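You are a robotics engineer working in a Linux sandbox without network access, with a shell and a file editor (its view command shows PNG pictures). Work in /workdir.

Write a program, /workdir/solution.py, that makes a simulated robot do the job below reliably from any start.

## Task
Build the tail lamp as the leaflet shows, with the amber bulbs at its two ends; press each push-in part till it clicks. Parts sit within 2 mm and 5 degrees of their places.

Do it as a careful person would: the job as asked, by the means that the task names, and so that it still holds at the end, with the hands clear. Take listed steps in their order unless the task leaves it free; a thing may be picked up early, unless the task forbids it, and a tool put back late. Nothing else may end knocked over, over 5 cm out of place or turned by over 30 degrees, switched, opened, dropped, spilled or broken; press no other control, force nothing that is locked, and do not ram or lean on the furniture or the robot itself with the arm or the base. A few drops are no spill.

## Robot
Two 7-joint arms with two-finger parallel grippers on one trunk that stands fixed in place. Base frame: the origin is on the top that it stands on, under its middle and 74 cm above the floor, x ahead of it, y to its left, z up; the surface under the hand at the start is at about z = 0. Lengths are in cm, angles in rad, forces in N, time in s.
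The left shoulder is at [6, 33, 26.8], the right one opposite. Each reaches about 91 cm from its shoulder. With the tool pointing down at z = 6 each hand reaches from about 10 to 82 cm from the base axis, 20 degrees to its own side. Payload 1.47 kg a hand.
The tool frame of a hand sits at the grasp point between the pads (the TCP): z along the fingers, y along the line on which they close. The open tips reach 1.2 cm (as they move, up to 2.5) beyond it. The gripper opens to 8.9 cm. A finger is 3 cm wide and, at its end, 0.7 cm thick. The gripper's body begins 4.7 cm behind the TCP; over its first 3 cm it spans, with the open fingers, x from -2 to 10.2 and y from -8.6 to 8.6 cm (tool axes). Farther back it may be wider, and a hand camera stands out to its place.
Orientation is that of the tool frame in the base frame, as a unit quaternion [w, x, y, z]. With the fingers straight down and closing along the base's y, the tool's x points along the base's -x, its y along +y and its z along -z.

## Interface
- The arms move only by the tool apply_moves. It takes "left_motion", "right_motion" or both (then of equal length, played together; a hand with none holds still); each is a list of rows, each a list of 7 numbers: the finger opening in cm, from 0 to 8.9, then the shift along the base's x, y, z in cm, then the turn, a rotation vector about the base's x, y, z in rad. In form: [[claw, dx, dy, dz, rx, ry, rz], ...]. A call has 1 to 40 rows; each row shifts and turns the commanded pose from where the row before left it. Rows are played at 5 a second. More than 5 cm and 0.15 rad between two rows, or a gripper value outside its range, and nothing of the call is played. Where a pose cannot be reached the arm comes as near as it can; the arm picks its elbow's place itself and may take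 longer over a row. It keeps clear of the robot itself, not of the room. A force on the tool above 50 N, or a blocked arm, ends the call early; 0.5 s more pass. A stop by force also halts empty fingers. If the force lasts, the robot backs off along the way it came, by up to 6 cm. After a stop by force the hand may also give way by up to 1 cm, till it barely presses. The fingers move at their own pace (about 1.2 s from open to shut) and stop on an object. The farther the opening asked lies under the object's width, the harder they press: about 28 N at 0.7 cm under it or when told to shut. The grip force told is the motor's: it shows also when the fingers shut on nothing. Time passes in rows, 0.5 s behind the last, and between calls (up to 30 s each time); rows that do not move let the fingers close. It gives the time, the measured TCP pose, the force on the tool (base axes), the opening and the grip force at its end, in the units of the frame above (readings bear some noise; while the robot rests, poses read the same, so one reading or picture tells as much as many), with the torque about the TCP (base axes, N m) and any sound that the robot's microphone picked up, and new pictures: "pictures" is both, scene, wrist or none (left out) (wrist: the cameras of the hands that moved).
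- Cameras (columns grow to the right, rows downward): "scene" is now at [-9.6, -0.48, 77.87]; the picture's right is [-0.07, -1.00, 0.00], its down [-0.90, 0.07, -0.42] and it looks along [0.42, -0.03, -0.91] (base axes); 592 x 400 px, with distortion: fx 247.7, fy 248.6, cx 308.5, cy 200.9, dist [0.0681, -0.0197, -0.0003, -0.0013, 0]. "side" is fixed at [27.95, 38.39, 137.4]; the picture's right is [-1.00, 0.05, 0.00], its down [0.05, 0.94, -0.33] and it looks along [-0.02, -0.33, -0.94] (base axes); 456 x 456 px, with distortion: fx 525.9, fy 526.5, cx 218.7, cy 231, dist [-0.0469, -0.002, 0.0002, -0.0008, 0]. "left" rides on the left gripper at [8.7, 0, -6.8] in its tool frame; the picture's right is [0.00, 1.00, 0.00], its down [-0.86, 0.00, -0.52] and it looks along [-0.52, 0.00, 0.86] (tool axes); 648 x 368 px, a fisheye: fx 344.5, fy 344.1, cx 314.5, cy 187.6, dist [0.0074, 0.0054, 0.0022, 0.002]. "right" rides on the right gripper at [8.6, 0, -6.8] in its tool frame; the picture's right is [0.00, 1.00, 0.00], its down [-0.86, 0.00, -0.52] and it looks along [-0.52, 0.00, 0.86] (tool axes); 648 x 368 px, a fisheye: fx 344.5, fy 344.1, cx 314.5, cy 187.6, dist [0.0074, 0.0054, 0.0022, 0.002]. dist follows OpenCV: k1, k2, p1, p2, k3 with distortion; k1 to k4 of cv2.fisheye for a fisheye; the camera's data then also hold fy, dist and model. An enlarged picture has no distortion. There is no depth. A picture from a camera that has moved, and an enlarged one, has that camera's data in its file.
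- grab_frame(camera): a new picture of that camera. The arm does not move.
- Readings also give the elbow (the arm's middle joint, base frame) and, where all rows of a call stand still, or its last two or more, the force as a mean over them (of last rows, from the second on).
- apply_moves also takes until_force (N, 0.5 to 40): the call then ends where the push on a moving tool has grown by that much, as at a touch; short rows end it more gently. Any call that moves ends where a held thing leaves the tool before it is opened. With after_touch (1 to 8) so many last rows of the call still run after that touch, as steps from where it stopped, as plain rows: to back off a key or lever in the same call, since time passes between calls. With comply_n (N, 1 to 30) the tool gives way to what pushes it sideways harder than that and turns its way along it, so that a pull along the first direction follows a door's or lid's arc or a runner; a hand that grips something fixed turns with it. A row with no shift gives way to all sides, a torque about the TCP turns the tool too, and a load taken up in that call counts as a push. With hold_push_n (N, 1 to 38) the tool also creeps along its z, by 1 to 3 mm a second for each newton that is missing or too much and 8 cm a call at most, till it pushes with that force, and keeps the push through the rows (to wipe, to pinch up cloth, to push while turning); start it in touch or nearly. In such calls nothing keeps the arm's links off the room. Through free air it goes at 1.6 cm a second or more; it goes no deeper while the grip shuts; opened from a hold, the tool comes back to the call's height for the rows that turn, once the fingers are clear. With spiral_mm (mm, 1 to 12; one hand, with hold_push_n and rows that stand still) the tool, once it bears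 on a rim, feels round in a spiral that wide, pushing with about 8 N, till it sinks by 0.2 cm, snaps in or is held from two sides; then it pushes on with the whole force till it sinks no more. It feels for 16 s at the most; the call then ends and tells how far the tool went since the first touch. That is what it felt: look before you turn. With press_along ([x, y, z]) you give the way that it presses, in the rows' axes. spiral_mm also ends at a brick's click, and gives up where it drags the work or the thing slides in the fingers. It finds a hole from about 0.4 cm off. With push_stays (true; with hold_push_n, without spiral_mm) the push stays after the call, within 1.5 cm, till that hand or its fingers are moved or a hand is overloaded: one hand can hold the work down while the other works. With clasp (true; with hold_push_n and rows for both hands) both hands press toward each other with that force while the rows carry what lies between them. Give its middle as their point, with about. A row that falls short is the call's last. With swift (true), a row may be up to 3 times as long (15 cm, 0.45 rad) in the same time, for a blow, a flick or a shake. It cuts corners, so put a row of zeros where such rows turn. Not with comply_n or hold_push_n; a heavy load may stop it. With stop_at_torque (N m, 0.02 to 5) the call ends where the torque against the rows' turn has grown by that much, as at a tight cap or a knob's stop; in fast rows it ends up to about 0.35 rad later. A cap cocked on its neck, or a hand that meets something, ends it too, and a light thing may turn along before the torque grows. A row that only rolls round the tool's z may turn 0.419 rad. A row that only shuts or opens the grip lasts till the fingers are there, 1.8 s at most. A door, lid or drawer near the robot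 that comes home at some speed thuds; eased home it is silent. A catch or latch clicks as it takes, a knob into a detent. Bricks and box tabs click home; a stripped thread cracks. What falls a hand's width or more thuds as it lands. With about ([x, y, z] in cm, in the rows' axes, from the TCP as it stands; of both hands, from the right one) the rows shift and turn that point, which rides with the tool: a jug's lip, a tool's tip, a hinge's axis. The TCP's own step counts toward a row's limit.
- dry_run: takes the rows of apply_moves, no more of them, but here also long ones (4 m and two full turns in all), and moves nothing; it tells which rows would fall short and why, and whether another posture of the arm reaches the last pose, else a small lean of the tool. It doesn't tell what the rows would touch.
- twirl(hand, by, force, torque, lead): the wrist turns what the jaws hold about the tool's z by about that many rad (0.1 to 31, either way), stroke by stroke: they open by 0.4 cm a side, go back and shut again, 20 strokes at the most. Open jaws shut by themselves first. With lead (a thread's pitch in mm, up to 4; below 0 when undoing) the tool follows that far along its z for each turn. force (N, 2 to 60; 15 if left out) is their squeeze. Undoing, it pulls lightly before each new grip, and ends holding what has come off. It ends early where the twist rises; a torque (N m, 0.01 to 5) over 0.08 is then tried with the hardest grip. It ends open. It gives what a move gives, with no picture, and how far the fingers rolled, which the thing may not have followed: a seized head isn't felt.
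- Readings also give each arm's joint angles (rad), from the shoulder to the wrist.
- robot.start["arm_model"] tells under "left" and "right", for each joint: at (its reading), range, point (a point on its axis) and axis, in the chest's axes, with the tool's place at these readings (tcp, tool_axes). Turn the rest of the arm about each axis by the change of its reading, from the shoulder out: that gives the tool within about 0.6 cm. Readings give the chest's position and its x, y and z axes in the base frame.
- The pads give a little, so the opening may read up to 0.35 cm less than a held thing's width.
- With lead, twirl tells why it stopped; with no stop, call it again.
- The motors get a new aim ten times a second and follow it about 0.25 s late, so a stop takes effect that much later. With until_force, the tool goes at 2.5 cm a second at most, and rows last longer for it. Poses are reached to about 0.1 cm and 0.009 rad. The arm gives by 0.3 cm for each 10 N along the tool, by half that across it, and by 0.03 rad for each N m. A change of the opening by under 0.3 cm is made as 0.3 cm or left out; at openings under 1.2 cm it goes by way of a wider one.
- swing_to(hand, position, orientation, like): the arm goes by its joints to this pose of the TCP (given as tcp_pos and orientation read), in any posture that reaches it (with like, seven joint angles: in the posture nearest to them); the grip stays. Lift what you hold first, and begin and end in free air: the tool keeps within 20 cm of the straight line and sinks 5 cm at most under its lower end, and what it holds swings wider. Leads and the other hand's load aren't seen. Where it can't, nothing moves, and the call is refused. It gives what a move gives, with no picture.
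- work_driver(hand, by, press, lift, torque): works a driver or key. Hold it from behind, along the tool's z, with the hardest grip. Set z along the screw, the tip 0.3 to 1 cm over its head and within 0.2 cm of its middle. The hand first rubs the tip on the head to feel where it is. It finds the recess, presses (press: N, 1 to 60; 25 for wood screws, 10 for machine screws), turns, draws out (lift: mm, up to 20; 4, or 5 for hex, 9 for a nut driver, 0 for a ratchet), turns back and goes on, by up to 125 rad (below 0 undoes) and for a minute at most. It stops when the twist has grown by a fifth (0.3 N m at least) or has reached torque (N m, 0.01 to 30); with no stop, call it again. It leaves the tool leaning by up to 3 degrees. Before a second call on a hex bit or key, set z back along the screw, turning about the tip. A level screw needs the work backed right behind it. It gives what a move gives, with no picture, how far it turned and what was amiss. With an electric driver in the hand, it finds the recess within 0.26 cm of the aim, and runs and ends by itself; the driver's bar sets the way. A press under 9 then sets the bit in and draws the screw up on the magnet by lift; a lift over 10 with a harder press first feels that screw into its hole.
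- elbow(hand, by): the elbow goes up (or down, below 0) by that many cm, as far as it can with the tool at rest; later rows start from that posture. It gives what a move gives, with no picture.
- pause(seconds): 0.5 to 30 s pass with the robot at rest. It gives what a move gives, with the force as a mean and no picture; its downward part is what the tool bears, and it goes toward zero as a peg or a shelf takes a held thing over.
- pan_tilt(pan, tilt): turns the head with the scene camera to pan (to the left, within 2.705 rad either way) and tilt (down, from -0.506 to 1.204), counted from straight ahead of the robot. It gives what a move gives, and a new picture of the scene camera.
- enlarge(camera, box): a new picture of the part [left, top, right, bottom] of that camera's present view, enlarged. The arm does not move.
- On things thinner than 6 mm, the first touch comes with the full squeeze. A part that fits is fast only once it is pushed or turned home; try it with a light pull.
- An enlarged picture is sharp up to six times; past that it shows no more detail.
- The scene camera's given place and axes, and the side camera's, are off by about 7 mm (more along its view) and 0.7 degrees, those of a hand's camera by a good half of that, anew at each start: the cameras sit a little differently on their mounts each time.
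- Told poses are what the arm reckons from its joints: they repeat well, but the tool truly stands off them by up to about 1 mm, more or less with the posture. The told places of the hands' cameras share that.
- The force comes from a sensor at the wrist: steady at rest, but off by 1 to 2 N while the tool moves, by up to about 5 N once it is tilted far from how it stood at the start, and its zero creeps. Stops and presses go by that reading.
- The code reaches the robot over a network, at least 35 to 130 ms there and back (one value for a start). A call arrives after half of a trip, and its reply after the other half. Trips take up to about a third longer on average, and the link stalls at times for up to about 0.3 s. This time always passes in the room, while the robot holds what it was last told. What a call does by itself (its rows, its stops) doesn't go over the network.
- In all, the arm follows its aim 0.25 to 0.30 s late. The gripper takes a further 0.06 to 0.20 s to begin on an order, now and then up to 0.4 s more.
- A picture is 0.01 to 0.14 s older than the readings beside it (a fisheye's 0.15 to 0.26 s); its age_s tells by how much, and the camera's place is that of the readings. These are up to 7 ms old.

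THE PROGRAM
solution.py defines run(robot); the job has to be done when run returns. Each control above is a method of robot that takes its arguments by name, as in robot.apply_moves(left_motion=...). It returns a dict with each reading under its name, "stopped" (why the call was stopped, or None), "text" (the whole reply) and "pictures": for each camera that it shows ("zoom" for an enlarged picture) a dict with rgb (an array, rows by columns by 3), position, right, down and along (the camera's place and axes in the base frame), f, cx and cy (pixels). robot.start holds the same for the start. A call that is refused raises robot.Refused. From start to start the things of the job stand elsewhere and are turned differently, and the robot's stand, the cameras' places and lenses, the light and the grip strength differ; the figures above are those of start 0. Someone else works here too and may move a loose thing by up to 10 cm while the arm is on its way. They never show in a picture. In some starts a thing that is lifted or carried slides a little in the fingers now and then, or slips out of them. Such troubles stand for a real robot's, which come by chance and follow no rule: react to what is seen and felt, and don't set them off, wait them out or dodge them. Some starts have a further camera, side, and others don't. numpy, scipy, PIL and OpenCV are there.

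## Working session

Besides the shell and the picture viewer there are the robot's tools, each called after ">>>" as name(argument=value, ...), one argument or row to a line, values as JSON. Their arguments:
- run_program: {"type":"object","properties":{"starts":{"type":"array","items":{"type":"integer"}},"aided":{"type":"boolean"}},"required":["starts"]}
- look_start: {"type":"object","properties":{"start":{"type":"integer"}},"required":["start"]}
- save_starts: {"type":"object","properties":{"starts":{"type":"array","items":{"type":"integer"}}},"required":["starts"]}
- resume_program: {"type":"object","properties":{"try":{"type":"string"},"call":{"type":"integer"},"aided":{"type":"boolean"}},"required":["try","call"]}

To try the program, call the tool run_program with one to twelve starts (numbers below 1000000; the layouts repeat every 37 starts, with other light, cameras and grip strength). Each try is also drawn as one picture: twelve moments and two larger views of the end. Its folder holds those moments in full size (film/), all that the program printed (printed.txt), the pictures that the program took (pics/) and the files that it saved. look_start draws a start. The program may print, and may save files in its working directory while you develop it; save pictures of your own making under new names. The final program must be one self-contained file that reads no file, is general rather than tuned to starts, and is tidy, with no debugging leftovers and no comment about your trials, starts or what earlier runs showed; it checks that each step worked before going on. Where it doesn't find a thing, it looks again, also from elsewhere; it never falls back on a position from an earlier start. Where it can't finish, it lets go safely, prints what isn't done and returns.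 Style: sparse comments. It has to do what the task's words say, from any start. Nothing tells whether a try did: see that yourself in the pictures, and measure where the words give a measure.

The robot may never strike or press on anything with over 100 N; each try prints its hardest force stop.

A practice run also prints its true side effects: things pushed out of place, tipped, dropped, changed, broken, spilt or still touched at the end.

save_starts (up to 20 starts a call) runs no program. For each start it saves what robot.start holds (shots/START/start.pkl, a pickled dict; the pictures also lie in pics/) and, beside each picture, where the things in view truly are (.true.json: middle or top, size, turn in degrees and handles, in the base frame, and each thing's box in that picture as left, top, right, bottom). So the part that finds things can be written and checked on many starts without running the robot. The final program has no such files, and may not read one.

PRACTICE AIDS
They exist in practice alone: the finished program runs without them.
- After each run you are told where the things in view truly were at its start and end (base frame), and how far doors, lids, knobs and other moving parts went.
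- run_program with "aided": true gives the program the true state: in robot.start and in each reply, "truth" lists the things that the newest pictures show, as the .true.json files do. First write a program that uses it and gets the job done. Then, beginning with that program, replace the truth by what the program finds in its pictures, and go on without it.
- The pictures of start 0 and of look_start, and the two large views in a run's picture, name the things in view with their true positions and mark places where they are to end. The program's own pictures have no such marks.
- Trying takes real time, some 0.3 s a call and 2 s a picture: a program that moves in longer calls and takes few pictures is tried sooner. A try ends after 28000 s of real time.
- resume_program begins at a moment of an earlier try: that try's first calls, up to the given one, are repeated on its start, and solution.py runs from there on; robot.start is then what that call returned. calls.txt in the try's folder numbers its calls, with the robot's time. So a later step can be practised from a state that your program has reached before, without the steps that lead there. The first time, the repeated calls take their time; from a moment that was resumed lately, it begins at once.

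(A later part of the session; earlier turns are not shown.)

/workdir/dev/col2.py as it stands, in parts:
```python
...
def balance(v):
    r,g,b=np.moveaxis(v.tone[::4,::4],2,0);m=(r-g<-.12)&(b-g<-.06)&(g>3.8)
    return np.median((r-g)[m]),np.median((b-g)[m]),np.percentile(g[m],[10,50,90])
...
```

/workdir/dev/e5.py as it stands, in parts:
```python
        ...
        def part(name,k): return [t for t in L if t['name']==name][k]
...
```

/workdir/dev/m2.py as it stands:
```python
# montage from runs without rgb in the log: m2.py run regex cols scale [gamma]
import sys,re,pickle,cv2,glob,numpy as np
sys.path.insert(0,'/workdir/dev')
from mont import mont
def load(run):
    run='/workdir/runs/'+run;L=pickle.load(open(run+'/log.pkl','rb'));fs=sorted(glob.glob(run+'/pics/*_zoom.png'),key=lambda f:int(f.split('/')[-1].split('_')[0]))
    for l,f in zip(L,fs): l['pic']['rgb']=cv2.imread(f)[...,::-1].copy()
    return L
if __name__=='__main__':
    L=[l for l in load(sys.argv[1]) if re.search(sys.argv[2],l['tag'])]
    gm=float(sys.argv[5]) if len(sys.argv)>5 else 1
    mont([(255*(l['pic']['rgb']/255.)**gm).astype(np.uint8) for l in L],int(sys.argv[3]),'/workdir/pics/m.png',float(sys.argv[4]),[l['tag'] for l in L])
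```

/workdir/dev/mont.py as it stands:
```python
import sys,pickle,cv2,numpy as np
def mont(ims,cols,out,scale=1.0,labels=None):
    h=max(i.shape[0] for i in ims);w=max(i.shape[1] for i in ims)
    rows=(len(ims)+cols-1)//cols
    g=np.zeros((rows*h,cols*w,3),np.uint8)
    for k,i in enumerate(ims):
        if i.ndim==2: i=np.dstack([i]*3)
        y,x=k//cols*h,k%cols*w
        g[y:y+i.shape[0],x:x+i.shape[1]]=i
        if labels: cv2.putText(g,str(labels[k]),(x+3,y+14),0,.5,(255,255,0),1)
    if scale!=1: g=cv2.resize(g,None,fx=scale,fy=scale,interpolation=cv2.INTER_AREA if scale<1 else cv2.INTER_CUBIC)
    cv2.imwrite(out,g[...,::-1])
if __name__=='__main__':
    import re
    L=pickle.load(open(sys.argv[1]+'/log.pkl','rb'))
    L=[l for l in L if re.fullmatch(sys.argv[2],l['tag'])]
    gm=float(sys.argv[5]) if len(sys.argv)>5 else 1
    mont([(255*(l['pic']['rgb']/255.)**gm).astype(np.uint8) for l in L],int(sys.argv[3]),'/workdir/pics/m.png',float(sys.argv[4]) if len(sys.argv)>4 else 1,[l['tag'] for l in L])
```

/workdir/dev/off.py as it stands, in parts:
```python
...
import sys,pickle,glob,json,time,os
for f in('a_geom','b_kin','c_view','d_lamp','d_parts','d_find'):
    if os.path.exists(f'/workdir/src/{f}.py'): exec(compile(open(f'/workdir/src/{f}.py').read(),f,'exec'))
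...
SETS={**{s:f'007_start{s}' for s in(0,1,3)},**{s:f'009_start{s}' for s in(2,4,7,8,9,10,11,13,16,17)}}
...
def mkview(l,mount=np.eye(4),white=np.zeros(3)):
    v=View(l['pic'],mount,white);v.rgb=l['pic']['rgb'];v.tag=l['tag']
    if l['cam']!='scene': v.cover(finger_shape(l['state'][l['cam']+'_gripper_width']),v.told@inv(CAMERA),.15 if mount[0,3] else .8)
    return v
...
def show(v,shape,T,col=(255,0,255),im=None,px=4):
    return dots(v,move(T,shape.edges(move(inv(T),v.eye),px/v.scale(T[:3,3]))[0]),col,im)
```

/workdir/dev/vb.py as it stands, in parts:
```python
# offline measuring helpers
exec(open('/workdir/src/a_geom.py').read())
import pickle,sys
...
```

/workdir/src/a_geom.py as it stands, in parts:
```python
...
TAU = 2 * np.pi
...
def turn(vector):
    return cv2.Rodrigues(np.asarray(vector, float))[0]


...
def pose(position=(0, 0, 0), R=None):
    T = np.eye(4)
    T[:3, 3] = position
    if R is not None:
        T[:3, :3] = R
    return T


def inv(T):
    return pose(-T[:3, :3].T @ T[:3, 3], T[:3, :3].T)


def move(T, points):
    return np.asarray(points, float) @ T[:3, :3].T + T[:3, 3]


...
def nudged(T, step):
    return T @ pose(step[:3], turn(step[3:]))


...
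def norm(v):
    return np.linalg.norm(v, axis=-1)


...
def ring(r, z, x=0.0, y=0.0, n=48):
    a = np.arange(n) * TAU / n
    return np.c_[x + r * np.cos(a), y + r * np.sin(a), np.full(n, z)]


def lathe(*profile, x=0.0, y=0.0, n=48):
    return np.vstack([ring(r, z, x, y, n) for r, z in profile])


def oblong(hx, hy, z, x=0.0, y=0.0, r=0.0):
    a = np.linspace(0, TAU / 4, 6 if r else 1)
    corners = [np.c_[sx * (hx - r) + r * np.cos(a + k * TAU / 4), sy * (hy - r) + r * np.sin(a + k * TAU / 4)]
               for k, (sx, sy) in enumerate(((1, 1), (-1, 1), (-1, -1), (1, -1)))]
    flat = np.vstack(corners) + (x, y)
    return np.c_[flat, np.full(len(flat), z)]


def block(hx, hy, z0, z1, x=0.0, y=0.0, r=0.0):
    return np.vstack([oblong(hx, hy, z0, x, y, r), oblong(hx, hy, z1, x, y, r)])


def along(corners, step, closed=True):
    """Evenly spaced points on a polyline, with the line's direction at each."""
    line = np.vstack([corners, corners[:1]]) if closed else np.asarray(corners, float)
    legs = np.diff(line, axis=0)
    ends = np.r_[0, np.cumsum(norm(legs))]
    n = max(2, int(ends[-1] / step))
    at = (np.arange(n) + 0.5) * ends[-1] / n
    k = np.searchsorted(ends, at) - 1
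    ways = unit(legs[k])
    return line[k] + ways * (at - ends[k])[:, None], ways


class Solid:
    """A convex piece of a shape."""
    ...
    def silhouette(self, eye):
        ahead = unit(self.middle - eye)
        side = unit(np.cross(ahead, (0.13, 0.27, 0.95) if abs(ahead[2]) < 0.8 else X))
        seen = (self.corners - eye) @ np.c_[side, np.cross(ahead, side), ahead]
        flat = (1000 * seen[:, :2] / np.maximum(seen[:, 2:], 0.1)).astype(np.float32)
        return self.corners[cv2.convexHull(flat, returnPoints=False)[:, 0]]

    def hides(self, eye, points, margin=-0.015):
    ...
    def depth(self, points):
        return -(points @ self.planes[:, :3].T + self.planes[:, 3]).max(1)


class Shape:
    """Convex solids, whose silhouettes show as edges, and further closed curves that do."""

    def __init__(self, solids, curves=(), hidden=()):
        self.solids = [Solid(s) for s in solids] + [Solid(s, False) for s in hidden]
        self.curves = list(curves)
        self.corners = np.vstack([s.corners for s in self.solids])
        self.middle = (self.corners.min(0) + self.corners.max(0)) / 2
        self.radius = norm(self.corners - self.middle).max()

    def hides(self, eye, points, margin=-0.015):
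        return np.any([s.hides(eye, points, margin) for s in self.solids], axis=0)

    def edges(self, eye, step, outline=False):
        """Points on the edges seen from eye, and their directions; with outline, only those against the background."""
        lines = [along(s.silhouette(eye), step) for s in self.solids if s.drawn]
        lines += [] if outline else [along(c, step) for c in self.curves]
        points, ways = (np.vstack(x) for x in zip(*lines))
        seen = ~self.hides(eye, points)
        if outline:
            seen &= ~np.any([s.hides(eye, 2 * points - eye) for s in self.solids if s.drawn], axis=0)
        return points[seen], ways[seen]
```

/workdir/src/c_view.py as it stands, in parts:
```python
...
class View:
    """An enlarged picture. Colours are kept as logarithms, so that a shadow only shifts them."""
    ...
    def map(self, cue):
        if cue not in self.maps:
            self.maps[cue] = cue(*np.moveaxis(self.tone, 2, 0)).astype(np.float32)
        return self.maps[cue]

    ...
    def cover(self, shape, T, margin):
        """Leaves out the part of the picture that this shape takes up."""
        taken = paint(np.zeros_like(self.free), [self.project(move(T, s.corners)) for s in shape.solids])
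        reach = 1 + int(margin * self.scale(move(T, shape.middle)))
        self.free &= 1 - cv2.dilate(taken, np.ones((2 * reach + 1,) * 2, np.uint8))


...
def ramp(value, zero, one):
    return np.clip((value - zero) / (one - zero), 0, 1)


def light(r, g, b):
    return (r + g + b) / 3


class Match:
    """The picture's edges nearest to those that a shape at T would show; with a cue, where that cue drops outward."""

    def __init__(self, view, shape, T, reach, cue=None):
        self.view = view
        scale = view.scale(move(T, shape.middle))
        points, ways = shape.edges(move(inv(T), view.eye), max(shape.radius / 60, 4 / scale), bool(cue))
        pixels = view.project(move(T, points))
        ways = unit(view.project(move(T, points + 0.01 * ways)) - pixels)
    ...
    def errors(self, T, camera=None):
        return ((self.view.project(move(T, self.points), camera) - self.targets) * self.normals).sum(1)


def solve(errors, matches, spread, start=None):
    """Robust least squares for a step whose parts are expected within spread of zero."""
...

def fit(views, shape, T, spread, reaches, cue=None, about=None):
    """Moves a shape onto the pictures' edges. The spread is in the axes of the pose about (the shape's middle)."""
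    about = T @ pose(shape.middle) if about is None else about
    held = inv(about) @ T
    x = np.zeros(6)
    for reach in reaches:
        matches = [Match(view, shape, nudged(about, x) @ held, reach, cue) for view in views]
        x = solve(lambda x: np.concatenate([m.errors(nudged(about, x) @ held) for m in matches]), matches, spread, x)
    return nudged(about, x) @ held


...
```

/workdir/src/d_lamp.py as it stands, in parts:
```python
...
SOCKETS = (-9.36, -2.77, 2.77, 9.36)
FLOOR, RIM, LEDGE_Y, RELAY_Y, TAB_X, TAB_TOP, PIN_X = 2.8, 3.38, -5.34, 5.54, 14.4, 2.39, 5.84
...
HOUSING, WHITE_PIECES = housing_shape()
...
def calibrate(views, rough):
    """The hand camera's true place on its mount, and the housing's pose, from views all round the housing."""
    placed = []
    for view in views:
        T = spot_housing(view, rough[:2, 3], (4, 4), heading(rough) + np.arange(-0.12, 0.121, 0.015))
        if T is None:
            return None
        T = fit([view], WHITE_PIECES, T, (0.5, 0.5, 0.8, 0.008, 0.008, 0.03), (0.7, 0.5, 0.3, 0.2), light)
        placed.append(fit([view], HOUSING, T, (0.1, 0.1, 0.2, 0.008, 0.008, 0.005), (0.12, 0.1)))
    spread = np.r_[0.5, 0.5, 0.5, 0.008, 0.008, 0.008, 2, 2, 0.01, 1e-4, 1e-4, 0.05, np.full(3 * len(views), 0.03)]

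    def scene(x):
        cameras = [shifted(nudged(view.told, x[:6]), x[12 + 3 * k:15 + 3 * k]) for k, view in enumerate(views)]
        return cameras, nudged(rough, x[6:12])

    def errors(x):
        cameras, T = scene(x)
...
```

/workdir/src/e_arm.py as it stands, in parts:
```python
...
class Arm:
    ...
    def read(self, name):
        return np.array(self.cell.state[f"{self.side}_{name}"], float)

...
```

View /workdir/pics/m.png

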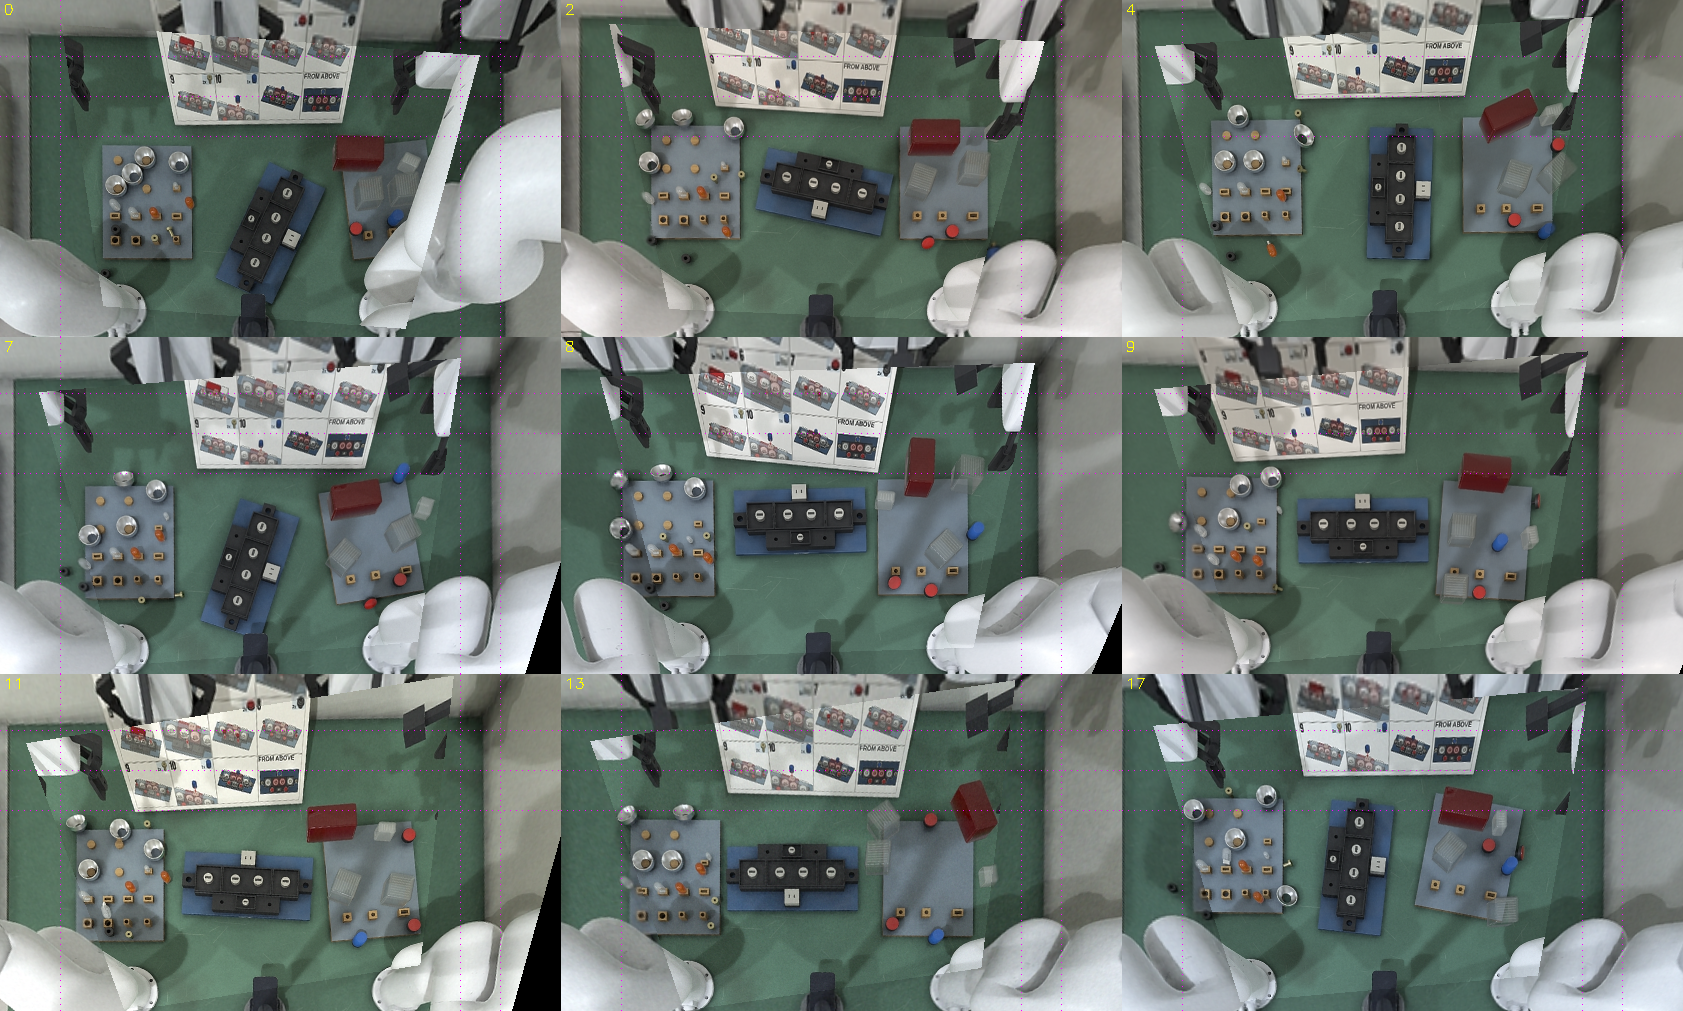

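```bash
cd /workdir; python - <<'E'
import sys;sys.path.insert(0,'dev')
from m2 import *
L=[l for l in load('011_start9') if 'own' in l['tag']]+[l for l in load('014_start9') if re.search('(relay|slens) (own|side0)',l['tag'])]+[l for l in load('008_start12') if re.search('bulb held',l['tag'])]
mont([(255*(l['pic']['rgb']/255.)**.8).astype(np.uint8) for l in L],4,'pics/m.png',.7,[l['tag'] for l in L])
E
```

```text
(no output)
```

View /workdir/pics/m.png

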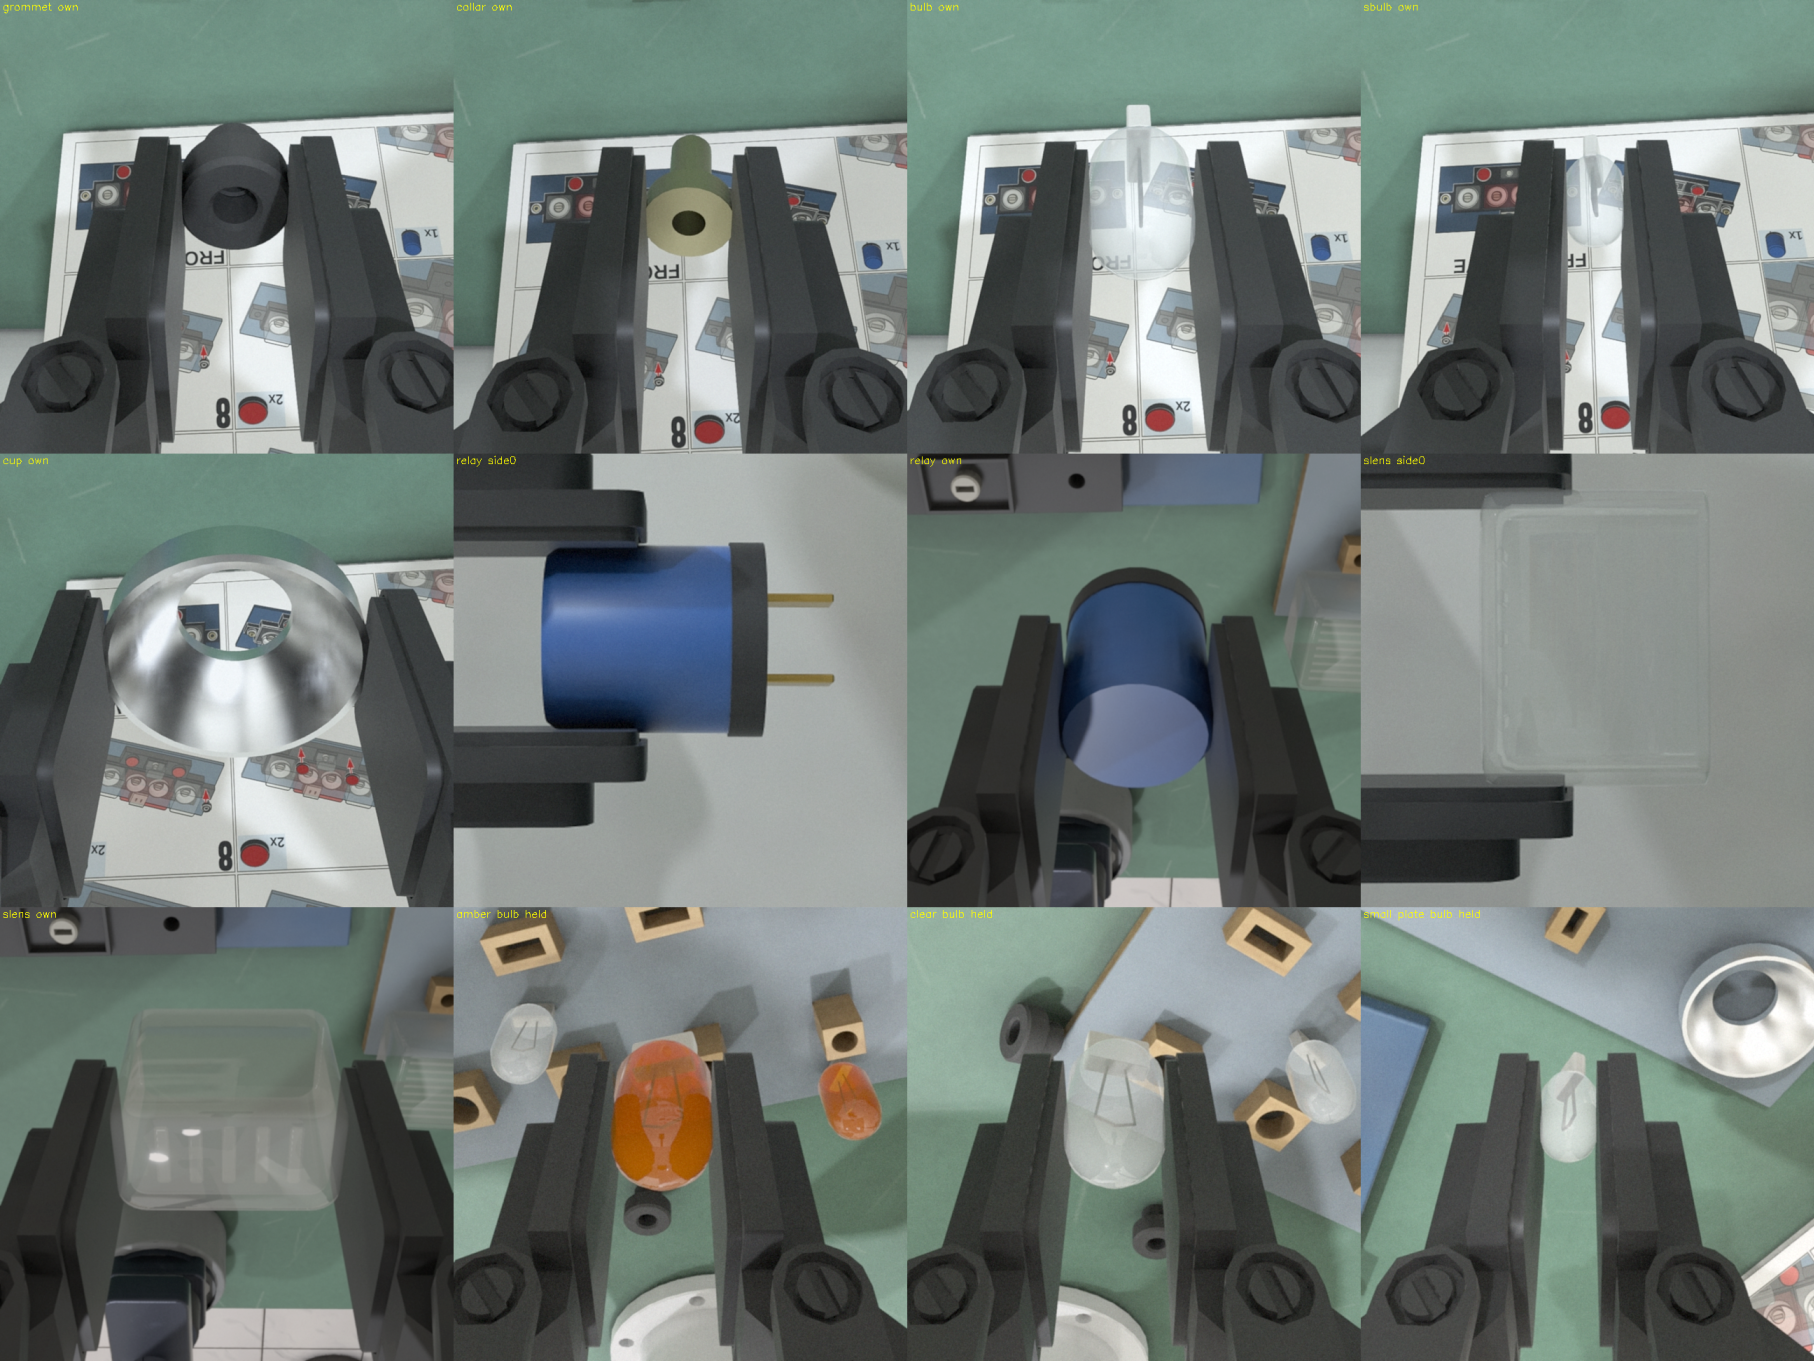

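```bash
cd /workdir; python - <<'E'
import re
p='src/a_geom.py';s=open(p).read()
a=s.index('class Shape:')
s=s[:a]+'''class Shape:
    """Convex solids, whose silhouettes show as edges, and further closed curves that do.

    Hidden solids only cover what lies behind them; the first `clear` solids cover nothing."""

    def __init__(self, solids, curves=(), hidden=(), clear=0):
        self.solids = [Solid(s) for s in solids] + [Solid(s, False) for s in hidden]
        self.opaque = self.solids[clear:]
        self.curves = list(curves)
        self.corners = np.vstack([s.corners for s in self.solids])
        self.middle = (self.corners.min(0) + self.corners.max(0)) / 2
        self.radius = norm(self.corners - self.middle).max()

    def edges(self, eye, step, outline=False):
        """Points on the edges seen from eye, and their directions; with outline, only those against the background."""
        lines = [along(s.silhouette(eye), step) for s in self.solids if s.drawn]
        lines += [] if outline else [along(c, step) for c in self.curves]
        points, ways = (np.vstack(x) for x in zip(*lines))
        seen = np.ones(len(points), bool)
        for s in self.opaque:
            seen &= ~s.hides(eye, 2 * points - eye if outline and s.drawn else points)
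        return points[seen], ways[seen]
'''
s=s.replace('''def along(corners''','''def wire(corners, radius):
    cube = block(radius, radius, -radius, radius)
    return [np.vstack([cube + a, cube + b]) for a, b in zip(corners, corners[1:])]


def along(corners''')
s=s.replace('''def along(corners, step, closed=True):
    """Evenly spaced points on a polyline, with the line's direction at each."""
    line = np.vstack([corners, corners[:1]]) if closed else np.asarray(corners, float)''','''def along(corners, step):
    """Evenly spaced points on a closed polyline, with the line's direction at each."""
    line = np.vstack([corners, corners[:1]])''')
open(p,'w').write(s)

p='src/c_view.py';s=open(p).read()
a=s.index('def fit(')
s=s[:a]+'''def fit(views, looks, T, spread, reaches, about=None):
    """Moves shapes, each with its cue, onto the pictures' edges. The spread is in the axes of the pose about."""
    about = T @ pose(looks[0][0].middle) if about is None else about
    held = inv(about) @ T
    x = np.zeros(6)
    for reach in reaches:
        matches = [Match(view, shape, nudged(about, x) @ held, reach, cue) for view in views for shape, cue in looks]
        x = solve(lambda x: np.concatenate([m.errors(nudged(about, x) @ held) for m in matches]), matches, spread, x)
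    return nudged(about, x) @ held


def agreement(views, looks, T, within=0.05):
    """The share of the shapes' edges that the pictures show."""
    matches = [Match(view, shape, T, 2 * within, cue) for view in views for shape, cue in looks]
    shown = np.concatenate([m.weights * np.exp(-(2 * m.offsets / m.reach) ** 2) for m in matches])
    return shown.sum() / max(len(shown), 20)
'''
s=s.replace('''def light(r, g, b):
    return (r + g + b) / 3


''','')
s=s.replace('''class Match:''','''def balance(views):
    """The tint and level that bring the table to its standard green."""
    r, g, b = np.vstack([view.tone[::4, ::4].reshape(-1, 3) for view in views]).T
    green = (r - g < -0.12) & (b - g < -0.05) & (g > 3.8)
    return np.array([np.median((r - g)[green]) + 0.23, 0, np.median((b - g)[green]) + 0.15]) + np.percentile(g[green], 90) - 5


class Match:''')
open(p,'w').write(s)

p='src/d_lamp.py';s=open(p).read()
s=s.replace("fit([view], WHITE_PIECES, T, (0.5, 0.5, 0.8, 0.008, 0.008, 0.03), (0.7, 0.5, 0.3, 0.2), light)","fit([view], [(WHITE_PIECES, light)], T, (0.5, 0.5, 0.8, 0.008, 0.008, 0.03), (0.7, 0.5, 0.3, 0.2))")
s=s.replace("fit([view], HOUSING, T,","fit([view], [(HOUSING, None)], T,")
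open(p,'w').write(s)
E
cat > src/c_cues.py <<'E'


# ---------------------------------------------------------------- colour cues (of the logarithms of red, green and blue)

def light(r, g, b):
    return (r + g + b) / 3


def shade(r, g, b):
    return -light(r, g, b)


def warmth(r, g, b):
    """Alike for the table and the trays, zero for grey."""
    return 0.8 * r - 0.2 * g - 0.6 * b


def green(r, g, b):
    return ramp(g - (r + b) / 2, 0.07, 0.12) * ramp(g - r, 0.06, 0.12) * ramp(g - b, -0.02, 0.04)


def grey(r, g, b):
    return ramp(warmth(r, g, b), -0.13, 0.0) * ramp(warmth(r, g, b), 0.2, 0.08) * ramp(light(r, g, b), 3.9, 4.3)


def glass(r, g, b):
    return 0.7 * grey(r, g, b) + 0.5 * ramp(light(r, g, b), 4.4, 5.4) * ramp(warmth(r, g, b), 0.2, 0.08)


def black(r, g, b):
    return ramp(light(r, g, b), 4.6, 3.9) * ramp(warmth(r, g, b), -0.1, -0.04) * ramp(warmth(r, g, b), 0.25, 0.12)


def amber(r, g, b):
    return ramp(r - g + 0.55 * (b - g), 0.06, 0.22) * ramp(g - b - 0.3 * (r - g), -0.05, 0.1)


def red(r, g, b):
    return ramp(r - g, 0.1, 0.5) * ramp(b - g + 0.45 * (r - g), -0.05, 0.08)


def blue(r, g, b):
    return ramp(b - r, 0.2, 0.6)


def brass(r, g, b):
    return ramp(r - b, -0.05, 0.5)


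def zinc(r, g, b):
    return ramp(r - b, -0.02, 0.22) * ramp(r - g + 0.35 * (b - g), 0.05, -0.01)


def wood(r, g, b):
    return ramp(r - b, 0.08, 0.25) * ramp(r - g + 0.55 * (b - g), 0.3, 0.18)
E
cat > src/d_parts.py <<'E'


# ---------------------------------------------------------------- the parts (origin: the middle of the foot; z up when fitted)

class Kind:
    """One sort of part.

    colours and marks are shapes, each with the cue that it shows: the first find the part, the second tell
    its twins apart (poses with one outline). body is what the fingers take: half sizes along x and y (one
    radius if round), bottom and top. entry is the height of the foot where it meets the mouth of its seat."""

    def __init__(self, name, side, shape, colours, body, seats, entry, marks=(), twins=(), rests=(0,), squeeze=0.8):
        self.name, self.side, self.shape, self.colours, self.marks, self.twins = name, side, shape, colours, list(marks), twins
        self.half, self.low, self.top = np.resize(body[:-2], 2), body[-2], body[-1]
        self.round = len(body) == 3
        self.seats, self.entry = [pose(seat) for seat in seats], entry
        self.rests, self.squeeze = rests, squeeze
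        self.height = shape.corners[:, 2].max()


def spins(n):
    return [pose(R=turn(Z * yaw)) for yaw in np.arange(n) * TAU / 2 / n]


def cup_kind():
    bowl, rim = lathe((1.5, 0), (2.41, 0.9), (2.41, 1.8)), lathe((2.41, 1.77), (2.41, 1.8))
    shape = Shape([bowl], [ring(2.41, 1.8), ring(2.28, 1.8), ring(1.27, 0.3)], clear=1)
    return Kind("reflector cup", "left", shape, [(Shape([bowl]), grey), (Shape([rim], hidden=[bowl - 0.05 * Z]), grey)],
                (2.41, 0.9, 1.8), [(x, 0, FLOOR) for x in SOCKETS], 3.8, rests=(0, 0.7, 1.25))


def bulb_kind(name, cue, wedge, r, top, filament, seats, entry):
    neck = wedge[2]
    dome = [(r * np.cos(a), top - 0.83 * r * (1 - np.sin(a))) for a in np.linspace(0, 1.5, 7)]
    bulb, base = lathe((0.81 * r, neck), (r, neck + 0.43 * r), *dome, n=32), block(*wedge[:2], 0, neck)
    (x0, z0), (x1, z1), (_, z2) = filament
    thread = wire([(x0, 0, z0), (x1, 0, z1), (0, 0, z2), (-x1, 0, z1), (-x0, 0, z0)], 0.025)
    stub = lathe((wedge[0] * 0.7, 0), (wedge[0] * 0.7, neck), n=12)
    colours = [(Shape([bulb, stub] if cue is glass else [bulb]), cue)]
    marks = [(Shape([base]), light), (Shape(thread, clear=4), shade)]
    return Kind(name, "left", Shape([bulb], hidden=[base], clear=2), colours, (r, neck + 0.43 * r, top - 0.83 * r),
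                seats, entry, marks, spins(36), rests=(TAU / 4,))


def lens_kind(name, cue, hx, hy, top, ribs, seats):
    r = 0.3
    box = np.vstack([oblong(hx - inset, hy - inset, z, r=r + 0.02 - inset) for inset, z in
                     ((0.1, 0), (0, 0.2), (0, top - r), (0.09, top - 0.09), (r, top))])
    bars = [block(0.15, hy - 0.55, top - 0.4, top - 0.3, x) for x in (np.arange(ribs) - (ribs - 1) / 2) * 0.6]
    size, middle = np.array([hx, hy, top / 2]), pose((0, 0, top / 2))
    turns = [R for R in Rotation.create_group("O").as_matrix() if np.abs(np.abs(R) @ size - size).max() < 0.35]
    twins = [middle @ pose(R=R) @ inv(middle) for R in turns if R[:, 0].sum() > 0]
    return Kind(name, "right", Shape([box]), [(Shape([box]), cue)], (hx, hy, 0.2, top - r), seats, RIM,
                [(Shape(bars, clear=ribs), light)], twins, rests=(0, TAU / 4))


def reflector_kind():
    pin, disc = lathe((0.3, 0), (0.35, 0.1), (0.35, 1.0), n=16), lathe((1.57, 1.0), (1.57, 1.72))
    face = lathe((1.49, 1.72), (1.49, 1.8), (0.7, 1.88))
    colours = [(Shape([face], hidden=[disc, pin]), red), (Shape([disc, pin], hidden=[face]), black)]
    return Kind("round reflector", "right", Shape([disc, face, pin]), colours, (1.57, 1.0, 1.72),
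                [(s * PIN_X, LEDGE_Y, 1.85) for s in (-1, 1)], FLOOR, rests=(0.6, 1.25))


def stud_kind(name, cue, stem, neck, head, top, bore, bevel, foot, entry, rests, squeeze):
    solids = [lathe((head - bevel, neck), (head, neck + bevel), (head, top - bevel), (head - bevel, top), n=32),
              lathe((stem - 0.06, 0), (stem, 0.08), (stem, neck), n=24)]
    shape = Shape(solids, [ring(head - bevel / 2, top), ring(bore, top), ring(bore, 0)])
    return Kind(name, "left", shape, [(Shape(solids), cue)], (head, neck + bevel, top - bevel),
                [(s * TAB_X, 0, foot) for s in (-1, 1)], entry, rests=rests, squeeze=squeeze)


def relay_kind():
    base, can = lathe((1.46, 1.0), (1.46, 1.55)), lathe((1.4, 1.55), (1.4, 4.22), (1.27, 4.35))
    blades = [block(0.06, 0.3, 0, 1.0, x) for x in (-0.6, 0.6)]
    colours = [(Shape([can], hidden=[base]), blue), (Shape([base], hidden=[can]), black)]
    return Kind("relay", "right", Shape([can, base], [ring(1.3, 4.35)], blades), colours, (1.4, 1.55, 4.22),
                [(0, RELAY_Y, 2.3)], 3.29, [(Shape(blades, hidden=[base, can]), brass)], spins(36), rests=(TAU / 4,))


LARGE = ((0.68, 0.24, 0.9), 0.975, 3.76, ((0.21, 0.9), (0.38, 2.45), (0, 2.65)))
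SMALL = ((0.42, 0.17, 0.7), 0.555, 2.48, ((0.12, 0.7), (0.21, 1.65), (0, 1.78)))
CUP, REFLECTOR, RELAY = cup_kind(), reflector_kind(), relay_kind()
AMBER = bulb_kind("amber bulb", amber, *LARGE, [(x, 0, 2.9) for x in SOCKETS[::3]], 3.8)
CLEAR = bulb_kind("clear bulb", glass, *LARGE, [(x, 0, 2.9) for x in SOCKETS[1:3]], 3.8)
SMALL_BULB = bulb_kind("small bulb", glass, *SMALL, [(0, LEDGE_Y, 2.9)], 3.6)
INDICATOR = lens_kind("indicator lens", grey, 2.9, 2.9, 4.5, 8, [(x, 0, 2.85) for x in SOCKETS[::3]])
RED_LENS = lens_kind("red lens", red, 5.7, 2.9, 4.5, 17, [(0, 0, 2.85)])
SMALL_LENS = lens_kind("small lens", grey, 2.1, 1.29, 3.2, 5, [(0, LEDGE_Y, 2.85)])
GROMMET = stud_kind("grommet", black, 0.625, 0.92, 1.03, 1.85, 0.48, 0.1, 1.45, TAB_TOP, (0, 1.3), 0.4)
COLLAR = stud_kind("steel collar", zinc, 0.4, 1.7, 0.79, 2.24, 0.28, 0.02, 1.6, 3.3, (1.33,), 0.8)
LEAFLET_ORDER = (CUP, AMBER, CLEAR, SMALL_BULB, INDICATOR, RED_LENS, SMALL_LENS, REFLECTOR, GROMMET, COLLAR, RELAY)
PLAINEST_FIRST = (RED_LENS, RELAY, AMBER, CUP, REFLECTOR, COLLAR, GROMMET, INDICATOR, SMALL_LENS, CLEAR, SMALL_BULB)


class Part:
    def __init__(self, kind, T, score=1.0):
        self.kind, self.pose, self.score = kind, T, score

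    @property
    def middle(self):
        return move(self.pose, self.kind.shape.middle)

    def overlaps(self, other):
        return any(s.depth(move(inv(a.pose), b.middle[None]))[0] > -0.6 * min(b.kind.half.min(), 1.0)
                   for a, b in ((self, other), (other, self)) for s in a.kind.shape.solids)
E
sed -i "s/for f in('a_geom','b_kin','c_view','d_lamp','d_parts','d_find')/for f in('a_geom','b_kin','c_view','c_cues','d_lamp','d_parts','d_find','f_plan')/" dev/off.py
cat >> dev/off.py <<'E'
M=pickle.load(open('/workdir/dev/mounts.pkl','rb'))
def survey(s,h,L=None):
    L=L or load(SETS[s]);ls=[l for l in L if l['tag'].startswith('S'+h)]
    w=balance([View(l['pic']) for l in ls]);vs=[mkview(l,M[s,h][0],w) for l in ls]
    for v in vs: v.cover(HOUSING,M[s,h][1],.3)
    return vs
E
cat > dev/t.py <<'E'
exec(open('/workdir/dev/off.py').read())
ims=[];lab=[]
for s,h,k,cues in((11,'l',2,(green,glass,black,zinc,amber,wood)),(4,'l',3,(green,glass,black,zinc,amber,wood)),(17,'r',2,(green,grey,black,red,blue,wood))):
    v=survey(s,h)[k]
    c=lambda *q:(np.clip(np.dstack([v.map(x) for x in q]),0,1)*255).astype(np.uint8)
    ims+=[v.rgb,c(cues[1],cues[1],cues[1]),c(cues[4],cues[3],cues[2]),c(cues[5],cues[0],cues[2])]
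mont(ims,4,'pics/m.png',.75)
print([len(k.twins) for k in LEAFLET_ORDER])
E
python dev/t.py
```

```text
[0, 36, 36, 36, 4, 2, 4, 0, 0, 0, 36]
```

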